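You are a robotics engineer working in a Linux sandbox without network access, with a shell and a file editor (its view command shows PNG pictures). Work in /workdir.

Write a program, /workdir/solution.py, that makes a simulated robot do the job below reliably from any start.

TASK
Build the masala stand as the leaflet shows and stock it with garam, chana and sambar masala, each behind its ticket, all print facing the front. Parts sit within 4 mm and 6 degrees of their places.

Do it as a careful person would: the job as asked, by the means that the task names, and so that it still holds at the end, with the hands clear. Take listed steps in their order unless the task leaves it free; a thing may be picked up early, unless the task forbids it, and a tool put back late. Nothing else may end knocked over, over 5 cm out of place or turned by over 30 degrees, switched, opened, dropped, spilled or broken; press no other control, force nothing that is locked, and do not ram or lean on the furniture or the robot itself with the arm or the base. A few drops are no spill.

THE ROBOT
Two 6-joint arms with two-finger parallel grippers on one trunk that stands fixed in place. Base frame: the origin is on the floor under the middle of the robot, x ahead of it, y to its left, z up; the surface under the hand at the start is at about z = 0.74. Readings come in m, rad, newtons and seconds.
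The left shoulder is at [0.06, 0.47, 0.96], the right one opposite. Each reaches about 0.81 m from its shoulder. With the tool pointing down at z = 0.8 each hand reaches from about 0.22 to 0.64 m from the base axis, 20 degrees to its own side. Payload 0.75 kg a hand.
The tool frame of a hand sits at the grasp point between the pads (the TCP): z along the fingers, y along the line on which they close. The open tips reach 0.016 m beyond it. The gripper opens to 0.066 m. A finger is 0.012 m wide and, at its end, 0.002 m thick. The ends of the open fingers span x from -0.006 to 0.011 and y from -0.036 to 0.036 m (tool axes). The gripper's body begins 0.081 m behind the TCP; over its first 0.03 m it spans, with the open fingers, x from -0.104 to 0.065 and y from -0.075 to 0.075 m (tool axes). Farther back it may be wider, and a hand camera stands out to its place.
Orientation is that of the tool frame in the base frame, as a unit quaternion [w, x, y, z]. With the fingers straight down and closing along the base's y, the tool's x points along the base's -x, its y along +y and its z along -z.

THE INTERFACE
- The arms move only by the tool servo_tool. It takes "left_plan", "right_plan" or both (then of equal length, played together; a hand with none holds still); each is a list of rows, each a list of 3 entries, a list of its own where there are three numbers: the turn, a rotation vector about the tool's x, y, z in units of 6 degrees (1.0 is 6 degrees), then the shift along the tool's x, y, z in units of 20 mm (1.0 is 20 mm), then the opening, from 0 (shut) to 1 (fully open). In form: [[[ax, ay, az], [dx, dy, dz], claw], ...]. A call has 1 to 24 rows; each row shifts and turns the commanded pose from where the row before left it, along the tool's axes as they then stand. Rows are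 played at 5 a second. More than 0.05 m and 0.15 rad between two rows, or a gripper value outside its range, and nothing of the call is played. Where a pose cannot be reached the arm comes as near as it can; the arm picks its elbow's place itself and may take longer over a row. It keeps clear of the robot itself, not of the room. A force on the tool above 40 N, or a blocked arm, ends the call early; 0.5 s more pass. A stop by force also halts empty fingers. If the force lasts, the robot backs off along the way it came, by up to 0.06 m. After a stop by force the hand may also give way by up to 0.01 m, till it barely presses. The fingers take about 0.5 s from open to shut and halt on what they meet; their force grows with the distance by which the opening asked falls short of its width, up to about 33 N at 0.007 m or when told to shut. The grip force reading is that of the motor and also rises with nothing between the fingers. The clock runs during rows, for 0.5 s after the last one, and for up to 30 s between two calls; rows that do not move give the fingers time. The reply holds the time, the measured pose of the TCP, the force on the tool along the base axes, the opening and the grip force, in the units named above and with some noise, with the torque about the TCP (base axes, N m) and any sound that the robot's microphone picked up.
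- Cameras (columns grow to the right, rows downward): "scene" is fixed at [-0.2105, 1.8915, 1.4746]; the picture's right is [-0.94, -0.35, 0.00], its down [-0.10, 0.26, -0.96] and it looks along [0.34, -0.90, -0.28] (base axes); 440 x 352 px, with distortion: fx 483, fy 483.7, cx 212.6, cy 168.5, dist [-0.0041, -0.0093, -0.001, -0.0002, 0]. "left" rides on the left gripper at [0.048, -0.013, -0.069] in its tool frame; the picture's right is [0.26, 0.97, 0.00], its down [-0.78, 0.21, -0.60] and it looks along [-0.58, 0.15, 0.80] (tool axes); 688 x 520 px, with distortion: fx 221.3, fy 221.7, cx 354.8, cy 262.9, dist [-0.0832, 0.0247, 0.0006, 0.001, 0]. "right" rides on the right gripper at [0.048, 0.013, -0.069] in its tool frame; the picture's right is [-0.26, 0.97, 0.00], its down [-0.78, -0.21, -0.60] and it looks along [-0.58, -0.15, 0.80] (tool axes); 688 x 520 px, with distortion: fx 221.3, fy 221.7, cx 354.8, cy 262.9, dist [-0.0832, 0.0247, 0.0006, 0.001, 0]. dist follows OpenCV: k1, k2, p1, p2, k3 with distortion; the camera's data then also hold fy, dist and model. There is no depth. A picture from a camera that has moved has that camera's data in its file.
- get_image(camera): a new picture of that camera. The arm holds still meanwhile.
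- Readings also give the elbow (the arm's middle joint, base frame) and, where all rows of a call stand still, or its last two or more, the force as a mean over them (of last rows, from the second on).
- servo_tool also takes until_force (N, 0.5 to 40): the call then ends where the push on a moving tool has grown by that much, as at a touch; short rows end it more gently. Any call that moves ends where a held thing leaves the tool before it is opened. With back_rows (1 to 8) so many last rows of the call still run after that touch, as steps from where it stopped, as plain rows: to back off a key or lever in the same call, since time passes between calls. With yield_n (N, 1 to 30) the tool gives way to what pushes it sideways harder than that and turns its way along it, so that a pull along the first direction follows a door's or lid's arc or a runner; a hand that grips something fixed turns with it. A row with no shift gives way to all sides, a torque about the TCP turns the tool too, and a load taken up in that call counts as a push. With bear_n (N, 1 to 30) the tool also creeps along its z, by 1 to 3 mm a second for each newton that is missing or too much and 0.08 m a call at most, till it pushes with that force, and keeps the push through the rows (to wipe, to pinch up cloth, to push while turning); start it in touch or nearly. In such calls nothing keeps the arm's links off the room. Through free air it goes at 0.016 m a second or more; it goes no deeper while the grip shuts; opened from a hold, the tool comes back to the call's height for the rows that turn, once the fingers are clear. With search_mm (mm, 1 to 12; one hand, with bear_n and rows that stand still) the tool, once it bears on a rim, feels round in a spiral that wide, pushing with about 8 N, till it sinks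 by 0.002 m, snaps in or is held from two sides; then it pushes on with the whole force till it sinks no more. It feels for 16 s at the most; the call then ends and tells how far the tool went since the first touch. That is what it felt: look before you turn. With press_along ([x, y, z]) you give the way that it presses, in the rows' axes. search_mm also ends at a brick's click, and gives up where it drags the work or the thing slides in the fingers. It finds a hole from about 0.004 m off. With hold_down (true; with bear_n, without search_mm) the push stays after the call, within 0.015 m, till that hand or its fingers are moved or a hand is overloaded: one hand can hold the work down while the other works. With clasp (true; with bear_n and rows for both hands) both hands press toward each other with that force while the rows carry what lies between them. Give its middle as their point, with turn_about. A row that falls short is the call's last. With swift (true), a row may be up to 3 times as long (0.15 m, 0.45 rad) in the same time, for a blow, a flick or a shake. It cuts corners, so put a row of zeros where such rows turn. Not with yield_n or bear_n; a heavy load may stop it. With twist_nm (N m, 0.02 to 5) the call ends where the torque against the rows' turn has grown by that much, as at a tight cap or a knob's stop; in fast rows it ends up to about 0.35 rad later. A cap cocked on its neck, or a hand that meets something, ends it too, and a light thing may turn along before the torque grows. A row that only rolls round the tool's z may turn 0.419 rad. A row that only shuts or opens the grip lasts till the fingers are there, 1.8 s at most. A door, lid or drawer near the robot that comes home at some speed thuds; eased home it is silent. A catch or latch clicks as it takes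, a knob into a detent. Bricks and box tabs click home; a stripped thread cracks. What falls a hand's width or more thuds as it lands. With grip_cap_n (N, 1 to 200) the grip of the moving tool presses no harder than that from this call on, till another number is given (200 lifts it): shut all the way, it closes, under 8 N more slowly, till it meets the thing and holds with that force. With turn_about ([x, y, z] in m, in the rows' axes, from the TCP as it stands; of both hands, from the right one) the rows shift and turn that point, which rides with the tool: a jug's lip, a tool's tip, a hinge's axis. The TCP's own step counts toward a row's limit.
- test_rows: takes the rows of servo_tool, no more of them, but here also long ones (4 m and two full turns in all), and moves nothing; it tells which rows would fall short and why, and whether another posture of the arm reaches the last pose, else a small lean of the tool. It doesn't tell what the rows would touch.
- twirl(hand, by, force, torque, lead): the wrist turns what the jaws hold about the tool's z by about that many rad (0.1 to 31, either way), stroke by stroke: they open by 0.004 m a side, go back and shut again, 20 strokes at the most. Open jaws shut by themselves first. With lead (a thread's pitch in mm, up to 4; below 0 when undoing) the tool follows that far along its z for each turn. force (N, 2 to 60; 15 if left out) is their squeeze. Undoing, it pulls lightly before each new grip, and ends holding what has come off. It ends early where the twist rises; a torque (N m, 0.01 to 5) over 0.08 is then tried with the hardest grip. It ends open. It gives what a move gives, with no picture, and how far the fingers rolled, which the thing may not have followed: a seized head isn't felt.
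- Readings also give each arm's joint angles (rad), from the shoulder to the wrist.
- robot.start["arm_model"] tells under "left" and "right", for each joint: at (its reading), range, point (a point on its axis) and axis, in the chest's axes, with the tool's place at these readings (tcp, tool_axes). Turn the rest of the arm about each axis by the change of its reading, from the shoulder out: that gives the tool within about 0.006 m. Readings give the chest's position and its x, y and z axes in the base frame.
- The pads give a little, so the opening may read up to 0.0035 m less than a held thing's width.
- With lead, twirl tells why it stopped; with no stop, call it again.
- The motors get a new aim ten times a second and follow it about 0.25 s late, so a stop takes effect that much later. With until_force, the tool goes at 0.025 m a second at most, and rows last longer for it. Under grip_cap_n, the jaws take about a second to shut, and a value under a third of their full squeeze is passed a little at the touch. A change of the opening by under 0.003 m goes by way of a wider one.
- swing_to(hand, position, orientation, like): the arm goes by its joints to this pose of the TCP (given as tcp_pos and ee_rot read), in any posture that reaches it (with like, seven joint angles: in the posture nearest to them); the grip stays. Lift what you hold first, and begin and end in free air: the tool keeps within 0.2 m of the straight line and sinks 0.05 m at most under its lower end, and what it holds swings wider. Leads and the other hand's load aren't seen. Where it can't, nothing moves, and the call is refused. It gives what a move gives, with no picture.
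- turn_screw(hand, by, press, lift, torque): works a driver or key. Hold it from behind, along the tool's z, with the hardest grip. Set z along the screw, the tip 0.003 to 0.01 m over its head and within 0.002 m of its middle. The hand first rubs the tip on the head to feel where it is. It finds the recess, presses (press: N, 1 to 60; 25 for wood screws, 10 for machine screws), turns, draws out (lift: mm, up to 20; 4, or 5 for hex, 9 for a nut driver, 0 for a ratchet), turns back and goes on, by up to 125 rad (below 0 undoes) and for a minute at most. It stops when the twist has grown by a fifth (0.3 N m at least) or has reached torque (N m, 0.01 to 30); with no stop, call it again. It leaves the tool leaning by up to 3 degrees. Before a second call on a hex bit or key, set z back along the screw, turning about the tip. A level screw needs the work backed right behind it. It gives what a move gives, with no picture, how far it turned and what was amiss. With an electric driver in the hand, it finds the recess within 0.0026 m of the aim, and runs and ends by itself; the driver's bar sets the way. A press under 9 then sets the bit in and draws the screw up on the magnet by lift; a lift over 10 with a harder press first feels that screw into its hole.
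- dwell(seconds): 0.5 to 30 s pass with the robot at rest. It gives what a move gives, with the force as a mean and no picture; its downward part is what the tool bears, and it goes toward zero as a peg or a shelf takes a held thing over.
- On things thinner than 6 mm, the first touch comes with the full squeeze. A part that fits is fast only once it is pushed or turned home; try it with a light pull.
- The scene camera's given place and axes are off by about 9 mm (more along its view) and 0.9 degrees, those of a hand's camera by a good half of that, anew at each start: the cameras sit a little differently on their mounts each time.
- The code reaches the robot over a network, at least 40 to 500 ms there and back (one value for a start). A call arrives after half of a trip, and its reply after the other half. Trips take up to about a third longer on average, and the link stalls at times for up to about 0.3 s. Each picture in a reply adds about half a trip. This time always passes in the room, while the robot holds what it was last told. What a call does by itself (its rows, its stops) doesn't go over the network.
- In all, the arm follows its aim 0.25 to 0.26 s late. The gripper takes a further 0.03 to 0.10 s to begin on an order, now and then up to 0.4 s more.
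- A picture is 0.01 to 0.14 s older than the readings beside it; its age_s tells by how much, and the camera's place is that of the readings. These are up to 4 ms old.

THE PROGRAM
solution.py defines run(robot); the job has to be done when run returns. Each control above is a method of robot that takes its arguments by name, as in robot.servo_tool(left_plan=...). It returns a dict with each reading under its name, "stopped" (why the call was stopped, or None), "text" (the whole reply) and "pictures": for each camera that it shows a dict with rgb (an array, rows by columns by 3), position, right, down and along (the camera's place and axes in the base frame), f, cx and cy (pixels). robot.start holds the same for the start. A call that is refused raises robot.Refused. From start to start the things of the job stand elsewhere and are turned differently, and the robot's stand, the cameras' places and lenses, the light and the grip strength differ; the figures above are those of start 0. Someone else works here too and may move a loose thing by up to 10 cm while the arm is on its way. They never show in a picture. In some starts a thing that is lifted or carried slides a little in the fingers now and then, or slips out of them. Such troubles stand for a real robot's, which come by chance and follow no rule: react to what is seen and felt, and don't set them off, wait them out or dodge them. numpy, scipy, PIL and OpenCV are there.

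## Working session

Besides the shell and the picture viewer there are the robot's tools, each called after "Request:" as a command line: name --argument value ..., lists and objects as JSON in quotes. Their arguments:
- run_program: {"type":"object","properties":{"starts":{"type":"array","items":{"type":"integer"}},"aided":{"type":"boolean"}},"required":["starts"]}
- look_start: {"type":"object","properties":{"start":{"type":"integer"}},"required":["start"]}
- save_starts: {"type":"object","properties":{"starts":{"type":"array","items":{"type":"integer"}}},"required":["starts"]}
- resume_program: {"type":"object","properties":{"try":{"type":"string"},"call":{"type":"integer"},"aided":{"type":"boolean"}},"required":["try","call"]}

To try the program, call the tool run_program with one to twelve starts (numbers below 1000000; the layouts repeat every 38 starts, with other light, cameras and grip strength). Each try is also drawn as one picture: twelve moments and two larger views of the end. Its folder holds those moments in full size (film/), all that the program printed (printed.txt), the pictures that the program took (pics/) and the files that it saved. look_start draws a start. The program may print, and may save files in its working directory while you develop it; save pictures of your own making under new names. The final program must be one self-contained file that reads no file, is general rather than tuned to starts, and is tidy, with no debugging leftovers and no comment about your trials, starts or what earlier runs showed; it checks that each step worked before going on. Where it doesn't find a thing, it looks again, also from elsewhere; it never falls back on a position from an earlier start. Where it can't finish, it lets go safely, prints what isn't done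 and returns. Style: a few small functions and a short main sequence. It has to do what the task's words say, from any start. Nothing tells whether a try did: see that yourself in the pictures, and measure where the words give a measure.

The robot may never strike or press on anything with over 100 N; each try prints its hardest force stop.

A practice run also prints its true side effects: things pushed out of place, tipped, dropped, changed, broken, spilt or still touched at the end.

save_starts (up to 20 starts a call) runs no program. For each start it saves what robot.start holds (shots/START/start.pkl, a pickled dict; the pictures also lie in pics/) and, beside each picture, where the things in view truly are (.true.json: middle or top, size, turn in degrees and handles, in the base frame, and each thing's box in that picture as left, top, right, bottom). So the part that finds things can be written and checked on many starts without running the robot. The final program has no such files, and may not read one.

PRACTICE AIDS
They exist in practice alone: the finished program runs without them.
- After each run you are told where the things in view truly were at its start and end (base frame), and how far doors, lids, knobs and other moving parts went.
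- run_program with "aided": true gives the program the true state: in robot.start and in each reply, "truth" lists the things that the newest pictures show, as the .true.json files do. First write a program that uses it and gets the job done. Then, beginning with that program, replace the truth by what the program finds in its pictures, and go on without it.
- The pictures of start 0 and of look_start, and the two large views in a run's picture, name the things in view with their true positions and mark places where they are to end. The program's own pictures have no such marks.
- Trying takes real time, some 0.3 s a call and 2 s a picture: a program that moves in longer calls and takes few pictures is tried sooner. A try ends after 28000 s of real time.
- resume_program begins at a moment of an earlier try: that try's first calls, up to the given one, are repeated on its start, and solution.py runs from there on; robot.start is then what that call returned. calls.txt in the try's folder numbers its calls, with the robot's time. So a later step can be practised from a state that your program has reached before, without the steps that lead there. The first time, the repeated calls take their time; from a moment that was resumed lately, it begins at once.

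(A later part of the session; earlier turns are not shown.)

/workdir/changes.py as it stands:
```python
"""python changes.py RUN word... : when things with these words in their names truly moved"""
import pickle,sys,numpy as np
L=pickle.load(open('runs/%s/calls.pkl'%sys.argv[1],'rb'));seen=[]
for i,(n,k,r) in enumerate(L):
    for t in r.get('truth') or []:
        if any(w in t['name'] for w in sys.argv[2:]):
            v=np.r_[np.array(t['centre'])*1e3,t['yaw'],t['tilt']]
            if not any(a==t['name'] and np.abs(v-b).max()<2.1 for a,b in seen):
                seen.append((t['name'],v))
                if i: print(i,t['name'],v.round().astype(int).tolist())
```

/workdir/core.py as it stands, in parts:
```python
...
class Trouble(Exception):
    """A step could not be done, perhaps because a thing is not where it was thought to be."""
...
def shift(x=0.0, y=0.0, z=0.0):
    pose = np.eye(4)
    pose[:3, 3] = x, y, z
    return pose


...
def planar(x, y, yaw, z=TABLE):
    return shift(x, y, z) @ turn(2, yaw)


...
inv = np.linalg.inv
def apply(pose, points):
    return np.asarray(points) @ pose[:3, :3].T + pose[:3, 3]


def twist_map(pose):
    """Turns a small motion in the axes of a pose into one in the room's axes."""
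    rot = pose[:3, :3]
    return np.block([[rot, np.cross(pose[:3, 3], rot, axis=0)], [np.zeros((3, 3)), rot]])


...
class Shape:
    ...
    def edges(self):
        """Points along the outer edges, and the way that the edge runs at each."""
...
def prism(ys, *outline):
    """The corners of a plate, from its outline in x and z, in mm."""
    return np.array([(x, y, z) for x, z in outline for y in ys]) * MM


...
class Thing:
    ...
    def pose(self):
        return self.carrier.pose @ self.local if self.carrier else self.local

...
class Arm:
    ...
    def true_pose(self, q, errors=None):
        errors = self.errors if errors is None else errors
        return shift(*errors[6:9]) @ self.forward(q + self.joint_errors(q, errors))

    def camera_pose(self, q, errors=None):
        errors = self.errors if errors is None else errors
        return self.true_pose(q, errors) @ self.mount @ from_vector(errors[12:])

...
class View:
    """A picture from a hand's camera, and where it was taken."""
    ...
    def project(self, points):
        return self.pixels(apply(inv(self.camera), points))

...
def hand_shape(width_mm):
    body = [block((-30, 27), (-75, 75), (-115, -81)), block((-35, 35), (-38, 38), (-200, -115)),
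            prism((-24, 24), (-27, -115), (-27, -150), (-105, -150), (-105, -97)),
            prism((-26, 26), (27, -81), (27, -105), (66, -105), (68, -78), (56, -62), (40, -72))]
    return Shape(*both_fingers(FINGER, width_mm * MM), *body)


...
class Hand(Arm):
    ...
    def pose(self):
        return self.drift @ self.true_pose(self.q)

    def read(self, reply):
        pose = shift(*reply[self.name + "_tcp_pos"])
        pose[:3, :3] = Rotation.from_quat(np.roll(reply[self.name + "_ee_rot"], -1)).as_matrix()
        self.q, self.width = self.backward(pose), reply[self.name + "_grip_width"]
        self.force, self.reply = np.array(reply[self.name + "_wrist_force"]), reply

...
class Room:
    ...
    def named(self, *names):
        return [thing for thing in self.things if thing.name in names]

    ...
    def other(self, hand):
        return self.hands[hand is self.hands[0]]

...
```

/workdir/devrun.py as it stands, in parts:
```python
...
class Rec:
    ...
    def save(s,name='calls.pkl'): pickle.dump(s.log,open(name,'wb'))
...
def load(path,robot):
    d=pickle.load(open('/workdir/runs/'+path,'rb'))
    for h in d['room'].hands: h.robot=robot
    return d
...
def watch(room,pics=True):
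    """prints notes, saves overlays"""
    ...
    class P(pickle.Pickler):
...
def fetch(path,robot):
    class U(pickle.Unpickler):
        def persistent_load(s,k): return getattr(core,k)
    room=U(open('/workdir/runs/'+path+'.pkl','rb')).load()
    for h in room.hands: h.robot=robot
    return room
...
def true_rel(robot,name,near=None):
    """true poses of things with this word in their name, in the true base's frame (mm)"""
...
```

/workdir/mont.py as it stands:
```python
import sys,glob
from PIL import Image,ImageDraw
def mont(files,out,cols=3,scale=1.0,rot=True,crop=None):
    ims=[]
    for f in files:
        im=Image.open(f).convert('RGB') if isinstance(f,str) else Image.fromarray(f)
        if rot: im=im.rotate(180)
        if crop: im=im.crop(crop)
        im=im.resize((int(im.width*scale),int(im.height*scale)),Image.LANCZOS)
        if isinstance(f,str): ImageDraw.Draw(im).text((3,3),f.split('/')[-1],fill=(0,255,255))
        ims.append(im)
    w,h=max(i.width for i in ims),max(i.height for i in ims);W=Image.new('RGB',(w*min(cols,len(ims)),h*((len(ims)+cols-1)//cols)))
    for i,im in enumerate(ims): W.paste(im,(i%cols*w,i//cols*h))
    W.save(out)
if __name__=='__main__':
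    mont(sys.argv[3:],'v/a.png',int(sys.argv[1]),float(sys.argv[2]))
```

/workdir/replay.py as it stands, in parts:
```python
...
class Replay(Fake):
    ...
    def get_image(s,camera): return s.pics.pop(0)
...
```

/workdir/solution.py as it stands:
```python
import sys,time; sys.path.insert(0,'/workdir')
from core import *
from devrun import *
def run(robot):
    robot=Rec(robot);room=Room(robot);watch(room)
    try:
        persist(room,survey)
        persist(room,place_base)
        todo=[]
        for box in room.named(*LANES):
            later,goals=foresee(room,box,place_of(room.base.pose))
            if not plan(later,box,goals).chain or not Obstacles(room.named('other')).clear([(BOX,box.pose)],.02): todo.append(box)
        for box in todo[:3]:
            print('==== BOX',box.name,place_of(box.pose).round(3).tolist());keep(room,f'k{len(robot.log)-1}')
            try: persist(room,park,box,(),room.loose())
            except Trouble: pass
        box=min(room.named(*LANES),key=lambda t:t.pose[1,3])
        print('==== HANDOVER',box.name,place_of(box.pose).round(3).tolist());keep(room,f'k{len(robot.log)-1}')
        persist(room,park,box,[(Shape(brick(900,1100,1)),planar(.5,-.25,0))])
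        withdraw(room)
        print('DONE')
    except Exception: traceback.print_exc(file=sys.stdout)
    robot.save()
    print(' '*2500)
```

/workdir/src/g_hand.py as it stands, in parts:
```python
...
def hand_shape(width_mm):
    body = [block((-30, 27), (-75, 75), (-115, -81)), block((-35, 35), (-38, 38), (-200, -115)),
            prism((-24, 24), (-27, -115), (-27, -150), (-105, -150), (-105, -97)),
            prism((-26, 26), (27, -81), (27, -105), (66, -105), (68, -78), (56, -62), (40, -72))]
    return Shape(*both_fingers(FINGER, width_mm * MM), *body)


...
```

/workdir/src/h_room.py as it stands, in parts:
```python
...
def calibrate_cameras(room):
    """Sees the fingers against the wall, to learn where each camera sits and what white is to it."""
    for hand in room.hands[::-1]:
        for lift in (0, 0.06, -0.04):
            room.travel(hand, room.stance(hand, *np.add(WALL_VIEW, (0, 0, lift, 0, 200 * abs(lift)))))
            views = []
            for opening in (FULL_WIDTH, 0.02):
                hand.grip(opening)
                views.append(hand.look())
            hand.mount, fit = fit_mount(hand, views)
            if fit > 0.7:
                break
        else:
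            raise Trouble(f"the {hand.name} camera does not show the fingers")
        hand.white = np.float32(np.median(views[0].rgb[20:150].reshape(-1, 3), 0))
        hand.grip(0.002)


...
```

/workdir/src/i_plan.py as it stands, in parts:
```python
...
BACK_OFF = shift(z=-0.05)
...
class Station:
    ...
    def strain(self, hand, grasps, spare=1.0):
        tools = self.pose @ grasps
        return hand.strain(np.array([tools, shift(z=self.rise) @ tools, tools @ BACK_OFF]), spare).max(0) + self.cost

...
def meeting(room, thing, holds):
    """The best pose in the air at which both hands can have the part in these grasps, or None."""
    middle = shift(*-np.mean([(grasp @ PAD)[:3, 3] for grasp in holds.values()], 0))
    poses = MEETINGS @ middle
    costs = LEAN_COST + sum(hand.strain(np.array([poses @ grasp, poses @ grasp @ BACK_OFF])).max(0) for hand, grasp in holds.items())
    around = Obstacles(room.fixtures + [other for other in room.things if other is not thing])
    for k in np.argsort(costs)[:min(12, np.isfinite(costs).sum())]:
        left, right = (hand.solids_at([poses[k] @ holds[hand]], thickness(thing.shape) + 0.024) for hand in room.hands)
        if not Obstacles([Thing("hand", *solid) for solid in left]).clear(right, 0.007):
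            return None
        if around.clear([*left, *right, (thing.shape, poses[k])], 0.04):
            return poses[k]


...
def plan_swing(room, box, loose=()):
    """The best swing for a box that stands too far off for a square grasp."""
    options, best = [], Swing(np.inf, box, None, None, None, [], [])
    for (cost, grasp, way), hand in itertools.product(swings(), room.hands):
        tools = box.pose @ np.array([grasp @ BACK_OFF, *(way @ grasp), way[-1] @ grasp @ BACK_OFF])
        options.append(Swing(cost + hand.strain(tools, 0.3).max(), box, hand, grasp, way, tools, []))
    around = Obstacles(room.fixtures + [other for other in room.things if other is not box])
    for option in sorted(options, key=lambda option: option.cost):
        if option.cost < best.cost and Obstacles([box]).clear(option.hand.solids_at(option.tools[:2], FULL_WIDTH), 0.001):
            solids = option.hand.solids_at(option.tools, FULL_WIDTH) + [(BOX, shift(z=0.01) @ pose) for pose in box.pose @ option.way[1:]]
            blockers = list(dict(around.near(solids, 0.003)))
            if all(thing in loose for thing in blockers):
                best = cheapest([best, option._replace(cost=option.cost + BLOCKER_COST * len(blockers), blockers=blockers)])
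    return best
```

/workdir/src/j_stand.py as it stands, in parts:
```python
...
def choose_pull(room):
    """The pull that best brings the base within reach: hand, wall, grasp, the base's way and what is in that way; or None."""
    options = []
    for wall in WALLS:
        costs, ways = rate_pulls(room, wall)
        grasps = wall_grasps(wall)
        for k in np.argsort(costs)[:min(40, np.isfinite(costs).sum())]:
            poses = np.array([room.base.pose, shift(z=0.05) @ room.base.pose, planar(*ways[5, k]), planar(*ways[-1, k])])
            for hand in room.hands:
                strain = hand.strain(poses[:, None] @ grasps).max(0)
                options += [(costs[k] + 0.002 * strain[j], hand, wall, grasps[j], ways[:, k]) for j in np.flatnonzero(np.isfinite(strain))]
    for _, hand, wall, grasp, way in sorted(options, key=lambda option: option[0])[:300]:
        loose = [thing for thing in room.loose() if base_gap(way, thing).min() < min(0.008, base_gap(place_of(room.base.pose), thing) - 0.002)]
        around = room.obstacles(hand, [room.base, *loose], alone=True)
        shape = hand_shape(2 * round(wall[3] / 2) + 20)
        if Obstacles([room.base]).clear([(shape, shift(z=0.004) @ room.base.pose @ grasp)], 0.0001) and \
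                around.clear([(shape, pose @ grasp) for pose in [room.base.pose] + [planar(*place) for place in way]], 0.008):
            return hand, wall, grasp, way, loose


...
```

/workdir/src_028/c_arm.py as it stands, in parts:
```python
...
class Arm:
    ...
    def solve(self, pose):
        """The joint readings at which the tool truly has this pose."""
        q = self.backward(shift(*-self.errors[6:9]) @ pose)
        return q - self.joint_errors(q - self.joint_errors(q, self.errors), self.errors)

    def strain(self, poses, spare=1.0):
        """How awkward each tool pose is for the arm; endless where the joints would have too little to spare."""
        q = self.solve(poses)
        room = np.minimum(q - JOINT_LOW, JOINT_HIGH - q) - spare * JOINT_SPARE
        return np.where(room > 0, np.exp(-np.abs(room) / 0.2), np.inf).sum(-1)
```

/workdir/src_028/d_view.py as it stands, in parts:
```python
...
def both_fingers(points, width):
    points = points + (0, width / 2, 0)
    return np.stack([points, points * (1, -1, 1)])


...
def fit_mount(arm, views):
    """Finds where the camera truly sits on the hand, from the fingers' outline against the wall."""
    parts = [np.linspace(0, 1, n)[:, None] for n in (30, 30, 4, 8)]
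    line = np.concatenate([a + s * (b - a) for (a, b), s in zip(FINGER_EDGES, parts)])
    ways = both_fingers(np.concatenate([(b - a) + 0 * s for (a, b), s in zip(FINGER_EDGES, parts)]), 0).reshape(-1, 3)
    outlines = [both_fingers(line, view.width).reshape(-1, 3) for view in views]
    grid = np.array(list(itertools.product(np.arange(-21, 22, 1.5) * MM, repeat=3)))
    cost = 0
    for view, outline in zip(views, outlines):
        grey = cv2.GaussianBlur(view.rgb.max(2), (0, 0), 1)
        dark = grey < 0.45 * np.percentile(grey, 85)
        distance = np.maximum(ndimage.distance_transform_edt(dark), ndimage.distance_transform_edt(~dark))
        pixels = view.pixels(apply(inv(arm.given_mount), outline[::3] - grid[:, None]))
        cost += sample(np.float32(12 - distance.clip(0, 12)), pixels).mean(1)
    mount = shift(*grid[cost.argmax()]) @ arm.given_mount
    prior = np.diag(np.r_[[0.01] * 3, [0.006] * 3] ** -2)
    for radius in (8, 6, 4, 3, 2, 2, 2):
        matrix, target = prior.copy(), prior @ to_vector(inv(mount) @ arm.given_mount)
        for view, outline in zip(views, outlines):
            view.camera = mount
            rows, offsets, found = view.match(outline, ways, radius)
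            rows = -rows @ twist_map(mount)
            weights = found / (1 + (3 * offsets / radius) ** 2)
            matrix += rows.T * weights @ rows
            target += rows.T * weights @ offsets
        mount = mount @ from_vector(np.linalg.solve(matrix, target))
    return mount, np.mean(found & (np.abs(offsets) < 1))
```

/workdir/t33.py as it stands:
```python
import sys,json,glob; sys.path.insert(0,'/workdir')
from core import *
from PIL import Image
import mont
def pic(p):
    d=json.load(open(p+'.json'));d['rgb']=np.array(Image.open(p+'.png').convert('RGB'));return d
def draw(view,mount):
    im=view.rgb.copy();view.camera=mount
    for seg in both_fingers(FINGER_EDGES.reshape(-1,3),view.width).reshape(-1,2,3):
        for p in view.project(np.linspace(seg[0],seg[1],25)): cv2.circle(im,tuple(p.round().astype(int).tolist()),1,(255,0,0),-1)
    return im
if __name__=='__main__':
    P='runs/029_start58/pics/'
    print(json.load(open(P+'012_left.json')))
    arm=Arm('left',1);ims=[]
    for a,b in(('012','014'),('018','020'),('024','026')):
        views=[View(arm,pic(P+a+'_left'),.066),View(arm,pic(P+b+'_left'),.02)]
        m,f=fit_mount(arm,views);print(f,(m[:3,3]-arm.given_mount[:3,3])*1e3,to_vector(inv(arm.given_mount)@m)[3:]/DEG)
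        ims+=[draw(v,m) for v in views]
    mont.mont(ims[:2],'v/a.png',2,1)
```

```bash
cd /workdir; cat > t34.py <<'E'
import sys; sys.path.insert(0,'/workdir')
from core import *
from devrun import *
room=fetch('029_start40/k219',None)
L=pickle.load(open('runs/029_start40/calls.pkl','rb'));h=room.hands[1]
room0=fetch('029_start40/k66',None)
T=sorted(room0.named('garam ticket','chana ticket','sambar ticket'),key=lambda t:t.pose[0,3]);print([t.pose[:3,3]*1e3 for t in T])
for i in (123,124,126,127,128,130):
    if L[i][0]!='servo_tool': continue
    h.read(L[i][2]);P=h.true_pose(h.q);print(i,P[:3,3]*1e3,L[i][2]['right_wrist_force'],h.q.round(2).tolist())
    print('   ',(apply(inv(P)@T[0].pose,[(-.03,0,.042),(.03,0,.042)])*1e3).round().tolist())
E
python t34.py; python mont.py 2 0.8 runs/029_start40/o006r.jpg runs/029_start40/o007r.jpg; ls runs/029_start40/film
```

```text
[array([ 407.2, -104.7,  746. ]), array([ 447. , -100.6,  746. ]), array([486.8, -96.5, 746. ])]
123 [302.3  52.7 912.4] [-3.9, -4.7, 0.0] [0.98, 0.55, 1.37, 0.56, 0.89, 0.53]
    [[-76.0, -190.0, 21.0], [-70.0, -239.0, -12.0]]
124 [396.4  74.1 794.8] [-4.2, -4.7, 2.1] [0.84, 0.93, 1.18, 0.97, 0.72, 1.69]
    [[-110.0, -6.0, -100.0], [-153.0, -6.0, -143.0]]
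126 [399.8  89.9 787.9] [-4.2, -4.1, 4.8] [0.85, 0.99, 1.09, 0.96, 0.72, 1.71]
    [[-115.0, -11.0, -118.0], [-156.0, -10.0, -161.0]]
127 [396.3  96.8 783.5] [-4.3, -3.7, 8.3] [0.87, 1.01, 1.05, 0.94, 0.72, 1.74]
    [[-117.0, -9.0, -125.0], [-159.0, -9.0, -168.0]]
128 [393.2 106.1 753.5] [-5.2, -6.3, 1.4] [0.88, 1.1, 0.96, 0.91, 0.72, 1.78]
    [[-106.0, -7.0, -151.0], [-148.0, -6.0, -193.0]]
130 [394.  107.7 756.1] [-1.1, -1.0, -1.5] [0.88, 1.11, 0.95, 0.91, 0.73, 1.79]
    [[-108.0, -7.0, -151.0], [-150.0, -7.0, -193.0]]
00_0s.png
01_25s.png
02_66s.png
03_92s.png
04_127s.png
05_199s.png
06_253s.png
07_370s.png
08_474s.png
09_593s.png
10_812s.png
11_887s.png
```

```bash
cd /workdir; cat > t35.py <<'E'
import sys,glob,json,os; sys.path.insert(0,'/workdir')
from core import *
from devrun import *
from t33 import pic
import mont
out=[]
for run,k in(('029_start40','k219'),('029_start39','k456'),('029_start51','k168'),('029_start68','k169')):
    room=fetch(run+'/'+k,None);L=pickle.load(open(f'runs/{run}/calls.pkl','rb'))
    files=sorted(glob.glob(f'runs/{run}/pics/*.json'));files=[f for f in files if 'true' not in f]
    for f in files:
        n,cam=os.path.basename(f)[:-5].split('_');n=int(n)-1
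        if cam=='scene' or n<1 or n>=len(L): continue
        j=max(i for i in range(n+1) if L[i][0]!='get_image')
        for h in room.hands: h.read(L[j][2])
        me=room.hands[cam=='right'];ot=room.other(me)
        C=me.camera_pose(me.q);P=ot.true_pose(ot.q);b=apply(P,(-.09,0,-.13));c=apply(inv(C),b);d=np.linalg.norm(c)
        if c[2]>0 and abs(c[0]/c[2])<1.2 and -1.0<c[1]/c[2]<0.1:
            out.append((abs((b-C[:3,3])@P[:3,1])/d,d,f,room,me,P,me.width,ot.width))
out.sort(key=lambda o:-o[0]/ (o[1]+.3))
ims=[]
for s,d,f,room,me,P,w,ow in out[:4]:
    print(round(s,2),round(d,2),f);v=View(me,pic(f[:-5]),w);im=cv2.resize((255*(v.rgb/255)**.55).astype(np.uint8),None,fx=2,fy=2,interpolation=cv2.INTER_CUBIC)
    for p in v.project(apply(P,hand_shape(40).edges[0][::2])): cv2.circle(im,tuple((p*2+.5).round().astype(int).tolist()),1,(255,0,0),-1)
    c=(v.project(apply(P,(-.03,0,-.1)))*2).astype(int);x,y=np.clip(c[0]-300,0,776),np.clip(c[1]-250,0,540);ims.append(im[y:y+500,x:x+600].copy())
mont.mont(ims,'v/a.png',2,1)
E
OMP_NUM_THREADS=1 python t35.py
```

```text
0.93 0.37 runs/029_start40/pics/261_right.json
0.91 0.38 runs/029_start40/pics/258_right.json
0.95 0.67 runs/029_start39/pics/496_right.json
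0.94 0.68 runs/029_start39/pics/492_right.json
```

View /workdir/v/a.png

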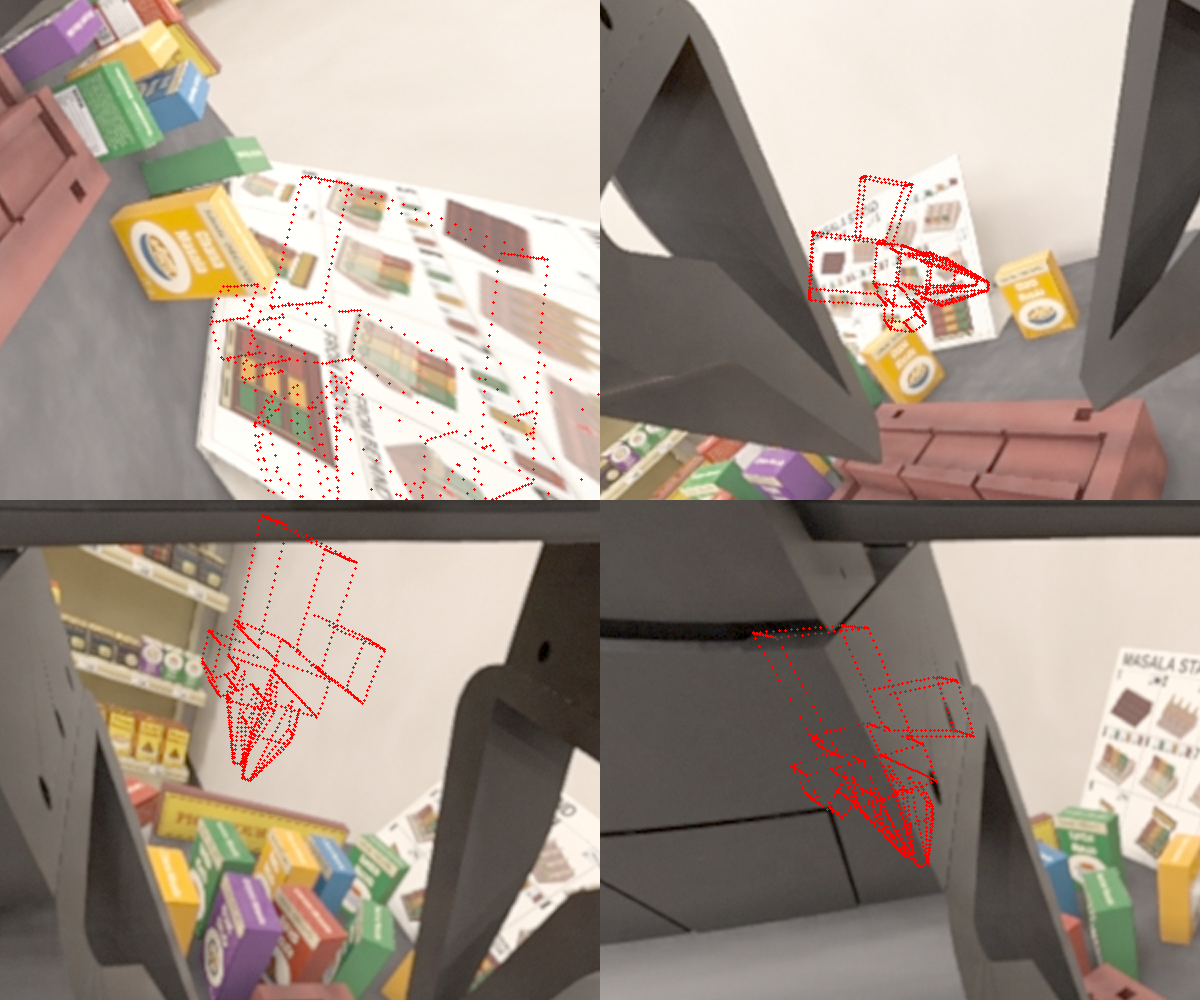

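```bash
cd /workdir; python - <<'E'
import re
s=open('t35.py').read()
s=s.replace("""    for f in files:
        n,cam=os.path.basename(f)[:-5].split('_');n=int(n)-1
        if cam=='scene' or n<1 or n>=len(L): continue
""","""    files=[f for f in files if '/000_' not in f];calls=[i for i,l in enumerate(L) if l[0]=='get_image'];print(len(files),len(calls))
    for f,n in zip(files,calls):
        cam=L[n][1]['camera'];assert cam in f
""")
open('t35.py','w').write(s)
E
OMP_NUM_THREADS=1 python t35.py
```

```text
102 102
188 188
93 93
73 73
0.87 0.84 runs/029_start51/pics/187_left.json
0.83 0.96 runs/029_start51/pics/184_left.json
0.04 0.95 runs/029_start40/pics/244_left.json
```

View /workdir/v/a.png

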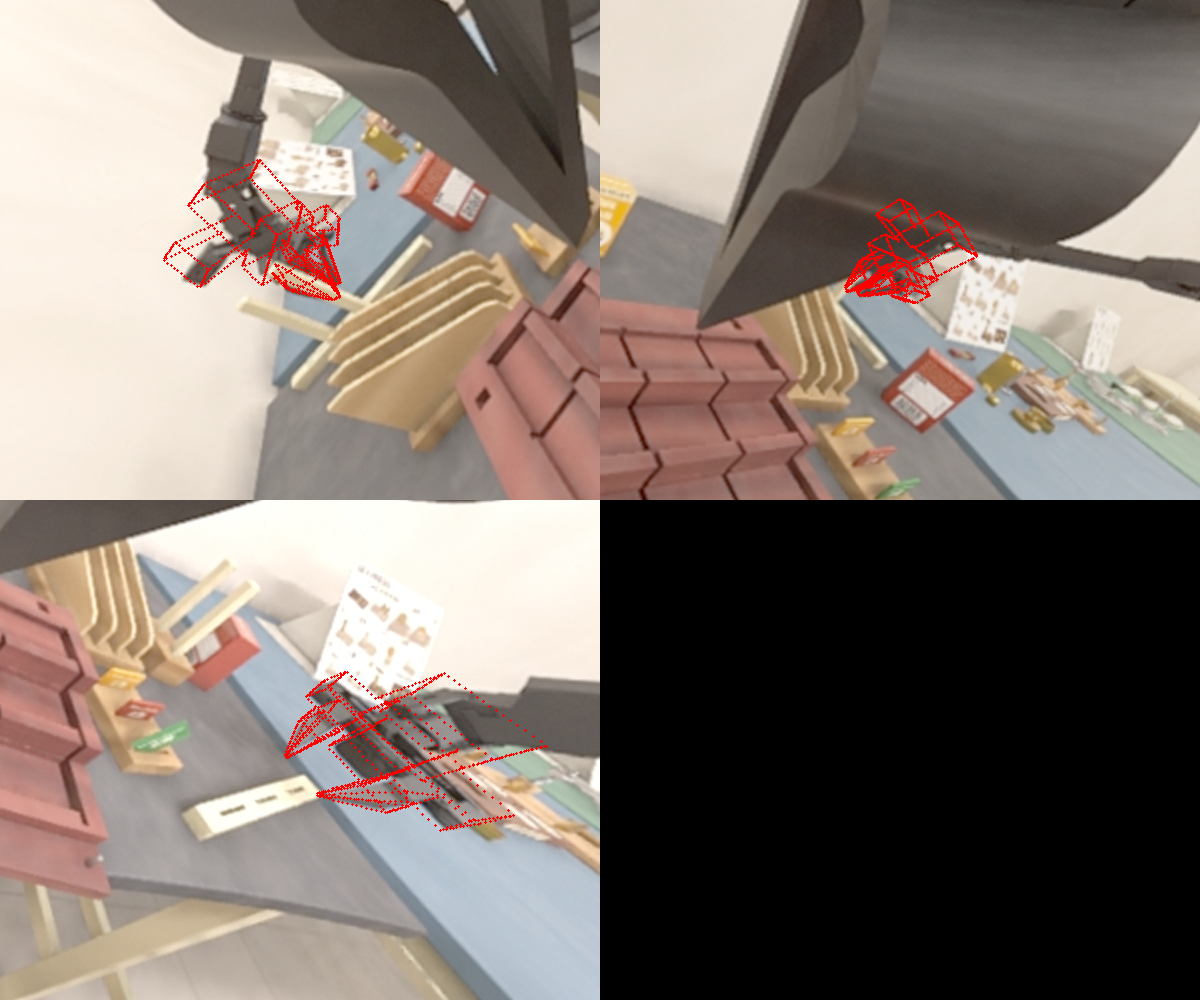

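```bash
cd /workdir; ls runs/028_start3/*.pkl runs/028_start8/*.pkl | head -4; python - <<'E'
s=open('t35.py').read()
s=s.replace("(('029_start40','k219'),('029_start39','k456'),('029_start51','k168'),('029_start68','k169'))","[(r,os.path.basename(sorted(glob.glob(f'runs/{r}/k*.pkl'))[0])[:-4]) for r in('028_start3','028_start8','028_start7','028_start19')]")
s=s.replace("room=fetch(run+'/'+k,None);","room=fetch2(run+'/'+k);")
s=s.replace("out=[]\n","""out=[]
def fetch2(path):
    class U(pickle.Unpickler):
        def persistent_load(s,k): return getattr(core,k)
    r=U(open('/workdir/runs/'+path+'.pkl','rb')).load()
    return r[0] if isinstance(r,tuple) else r['room'] if isinstance(r,dict) else r
""")
s=s.replace("-o[0]/ (o[1]+.3)","-o[0]**3/ (o[1]+.1)").replace("out[:4]","out[:24:6]")
open('t35.py','w').write(s)
E
OMP_NUM_THREADS=1 python t35.py 2>&1 | tail
```

```text
runs/028_start3/calls.pkl
runs/028_start3/k128.pkl
runs/028_start3/k199.pkl
runs/028_start3/k233.pkl
100 100
136 136
280 280
205 205
0.99 0.24 runs/028_start7/pics/442_left.json
0.88 0.25 runs/028_start7/pics/518_left.json
0.76 0.28 runs/028_start7/pics/264_left.json
0.72 0.29 runs/028_start7/pics/478_left.json
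```

View /workdir/v/a.png

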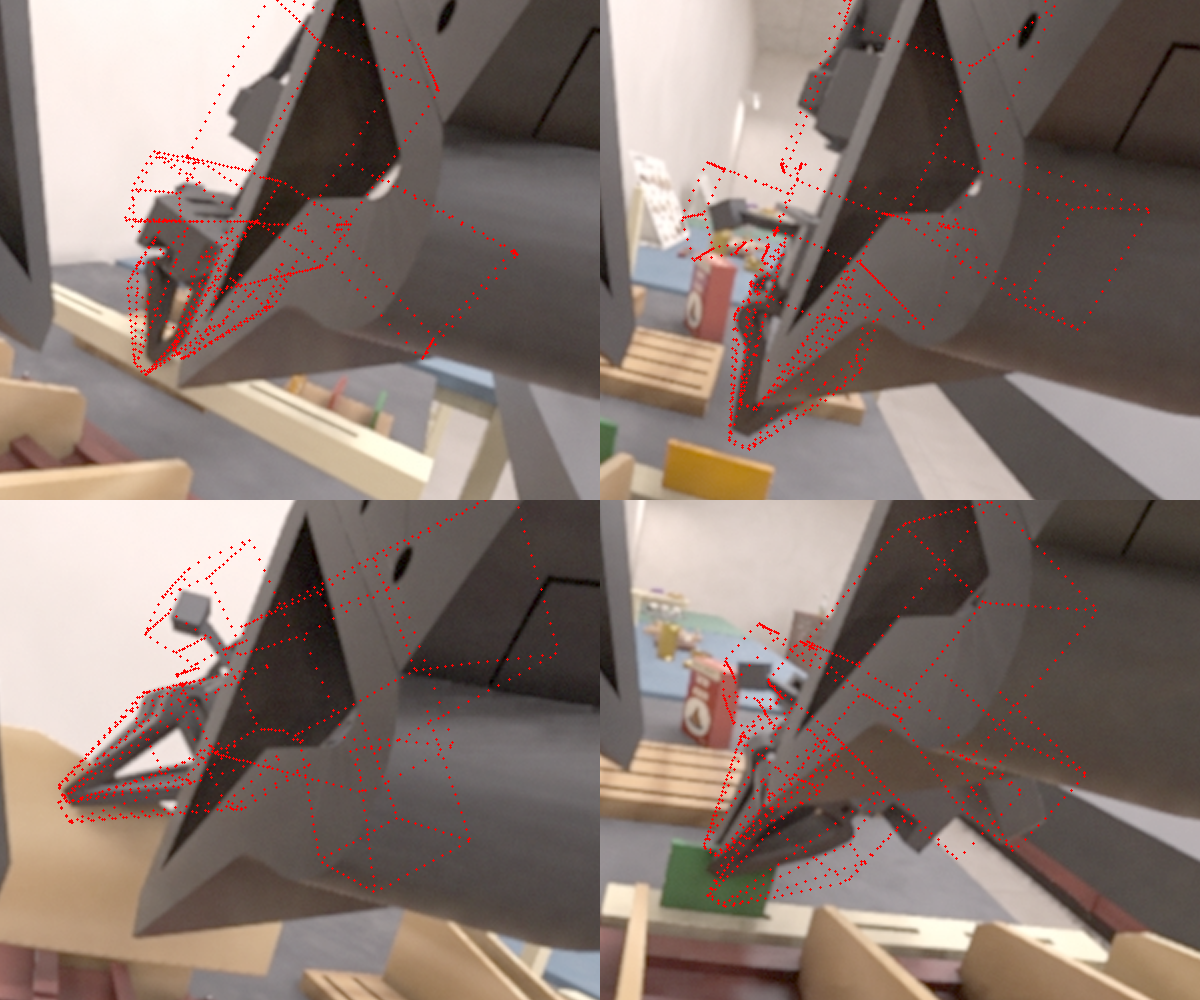

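```bash
cd /workdir; cp -r src src_029; python - <<'E'
import re
def sub(f,a,b):
    s=open('src/'+f).read();assert s.count(a)==1,(f,a,s.count(a));open('src/'+f,'w').write(s.replace(a,b))
sub('g_hand.py',"prism((-24, 24), (-27, -115), (-27, -150), (-105, -150), (-105, -97))","prism((-25, 25), (-27, -115), (-27, -150), (-100, -150), (-120, -126), (-106, -95))")
sub('d_view.py',"""    outlines = [both_fingers(line, view.width)""","""    inner_side = np.outer((1, -1), np.repeat((1, 0, 0, 1), [len(s) for s in parts])).ravel()
    outlines = [both_fingers(line, view.width)""")
sub('d_view.py',"""            rows = -rows @ twist_map(mount)
            weights = found / (1""","""            rows, open_to_view = -rows @ twist_map(mount), inner_side * mount[1, 3] < view.width / 2 + 0.007
            weights = found * open_to_view / (1""")
sub('d_view.py',"np.mean(found & (np.abs(offsets) < 1))","np.mean((found & (np.abs(offsets) < 1))[open_to_view])")
sub('h_room.py',"""            if fit > 0.7:
                break
        else:
            raise Trouble(f"the {hand.name} camera""","""            if fit > 0.6:
                break
        else:
            raise Trouble(f"the {hand.name} camera""")
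sub('c_arm.py',"""        return np.where(room > 0, np.exp(-np.abs(room) / 0.2), np.inf).sum(-1)
""","""        return np.where(room > 0, np.exp(-np.abs(room) / 0.2), np.inf).sum(-1)

    def strain_along(self, poses, spare=1.0):
        \"\"\"The worst strain along a way of tool poses; endless where the wrist would have to flip between them.\"\"\"
        poses = np.array(poses)
        jump = np.abs(np.diff(self.solve(poses), axis=0)).max((0, -1))
        return np.where(jump < 1.5, self.strain(poses, spare).max(0), np.inf)
""")
sub('i_plan.py',"hand.strain(np.array([tools, shift(z=self.rise) @ tools, tools @ BACK_OFF]), spare).max(0)","hand.strain_along([tools @ BACK_OFF, tools, shift(z=self.rise) @ tools], spare)")
sub('i_plan.py',"hand.strain(np.array([poses @ grasp, poses @ grasp @ BACK_OFF])).max(0)","hand.strain_along([poses @ grasp, poses @ grasp @ BACK_OFF])")
sub('i_plan.py',"hand.strain(tools, 0.3).max()","hand.strain_along(tools, 0.3)")
sub('j_stand.py',"[room.base.pose, shift(z=0.05) @ room.base.pose, planar(*ways[5, k]), planar(*ways[-1, k])]","[shift(z=0.05) @ room.base.pose, room.base.pose, planar(*ways[5, k]), planar(*ways[-1, k])]")
sub('j_stand.py',"hand.strain(poses[:, None] @ grasps).max(0)","hand.strain_along(poses[:, None] @ grasps)")
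E
sh build.sh; OMP_NUM_THREADS=1 python t33.py | tail -3; cat t31.py | head -40; cat fake.py | head -50
```

```text
0.8773584905660378 [-1.21419586 -8.11023395  0.5726817 ] [-0.20027638 -0.02070848 -0.03289161]
0.8773584905660378 [-1.21177824 -8.10547538  0.55875247] [-0.20271855 -0.02565289 -0.03046522]
0.8773584905660378 [-1.21231649 -8.10755603  0.55907735] [-0.20230465 -0.02472799 -0.03263238]
"""whole job on a kinematic fake: real planning and routes, no pictures"""
from dv import *
import core,sys,traceback
from fake import Fake
ROUTE=Hand.route;STOP='stop' in sys.argv
def go(s,verbose=False):
    room=planroom(s);robot=room.hands[0].robot;out=[];t0=time.time()
    pic=robot.start['pictures']
    for h in room.hands: h.view=View(h,pic[h.name],.066)
    def NOTE(what,chain=None,seat=None,**k):
        w=what.split()
        if verbose: print(what,seat and seat.name,f'{time.time()-t0:.0f}',flush=True)
        if w[0]=='plan' and not any(h.held for h in room.hands): out.append(('' if SEAT[0]==' '.join(x for x in w[2:] if x in SEAT[0].split()) else w[2]+':')+''.join(x for x in w[3:] if x!='ticket')+(f'({w[1]})' if float(w[1])>12 else ''))
        if w[0] in('TROUBLE','swung','in','gather'): out.append('['+what+']')
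        if w[0]=='stretch': out.append(w[1])
        if w[0]=='witness' and float(w[1])<1.2: out.append('w'+w[1])
        if seat:
            if seat.name!=SEAT[0] and seat.name in('rail','post','sign','divider') or SEAT[0]=='rail': out.append('|'+seat.name[0].upper())
            SEAT[0]=seat.name
    SEAT=[''];core.NOTE=NOTE
    for n in('observe','check_place','find_again','second_guess'): setattr(core,n,lambda *a,**k:None)
    def follow(h,path,free=True,**k):
        assert all(np.isfinite(q).all() for q in path)
        h.q=path[-1];h.order=h.forward(h.q)
    Hand.follow=follow
    def route(h,goal,obs):
        try:
            t=time.time();r=ROUTE(h,goal,obs)
            if time.time()-t>2.5: out.append(f'<{time.time()-t:.0f}s,{len(r)}>')
            return r
        except Trouble:
            load=h.held and (h.held.shape,h.held.local)
            nr=lambda q:{t.name:round(g*1e3) for t,g in sorted(obs.near(h.solids(q,h.width,load),.025),key=lambda x:-x[1])}
            if len(SEEN)<3: SEEN.append(1);print('  noway',SEAT[0],[f.name for f in traceback.extract_stack()[-6:-1]],h.name,h.held and h.held.name,(h.pose[:3,3]).round(2).tolist(),h.q.round(2).tolist(),nr(h.q),'->',h.true_pose(goal)[:3,3].round(2).tolist(),goal.round(2).tolist(),nr(goal),'other',room.other(h).pose[:3,3].round(2).tolist(),flush=True)
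            if STOP: raise KeyError
            raise
    Hand.route=route;SEEN=[]
    def grip(h,o,sq=0): h.opening=o;h.width=o or .02
    Hand.grip=grip
    def take(h,t,sq):
from dv import *
class Fake:
    class Refused(Exception): pass
    def __init__(s,start=0):
        s.start=pickle.load(open(f'/workdir/shots/{start}/start.pkl','rb'));s.T={};s.w={'left':.066,'right':.066};s.rows=0
        for h in s.w:
            T=shift(*s.start[h+'_tcp_pos']);T[:3,:3]=Rotation.from_quat(np.roll(s.start[h+'_ee_rot'],-1)).as_matrix();s.T[h]=T
    def servo_tool(s,**k):
        for h in s.w:
            for a,d,g in k.get(h+'_plan',[]):
                assert np.linalg.norm(a)*6*DEG<=.15 and np.linalg.norm(d)*.02<=.05 and 0<=g<=1
                s.T[h]=s.T[h]@from_vector(np.r_[np.array(d)*.02,np.array(a)*6*DEG]);s.w[h]=g*.066;s.rows+=1
        r={'stopped':None}
        for h in s.w: r.update({h+'_tcp_pos':s.T[h][:3,3],h+'_ee_rot':np.roll(Rotation.from_matrix(s.T[h][:3,:3]).as_quat(),1),h+'_grip_width':s.w[h],h+'_wrist_force':[0,0,0]})
        return r
if __name__=='__main__':
    r=Fake();room=Room(r)
    for h in room.hands[::-1]: room.travel(h,room.stance(h,*WALL_VIEW))
    for h in room.hands:
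        for st in SURVEY:
            q=room.stance(h,*st);t=time.time();n=r.rows;room.travel(h,q);print(h.name,h.within_limits(q),q.round(2).tolist(),r.rows-n,round(time.time()-t,2))
    Hand.look=lambda s:print(s.name,s.pose[:3,3].round(2).tolist(),s.q.round(2).tolist(),r.rows)
    for p in ((.55,0,.78),(.72,-.24,.78)):
      for h in room.hands: base_views(room,h,np.array(p))
```

```bash
cd /workdir; cat > drive_full.py <<'E'
import sys; sys.path.insert(0,'/workdir')
import core
from devrun import *
def run(robot):
    robot=Rec(robot)
    core.NOTE=lambda what,room=None,**k: watch(room)
    try:
        core.run(robot);print('DONE')
        robot.get_image(camera='scene');print(true_rel(robot,''))
    except Exception: traceback.print_exc(file=sys.stdout)
    robot.save()
    print(' '*2500)
E
cp drive_full.py solution.py; cp core.py core_030.py
(OMP_NUM_THREADS=1 nice -n 19 python t31.py $(seq 0 37) > t31_all.txt 2>&1 &)
```

```text
(no output)
```

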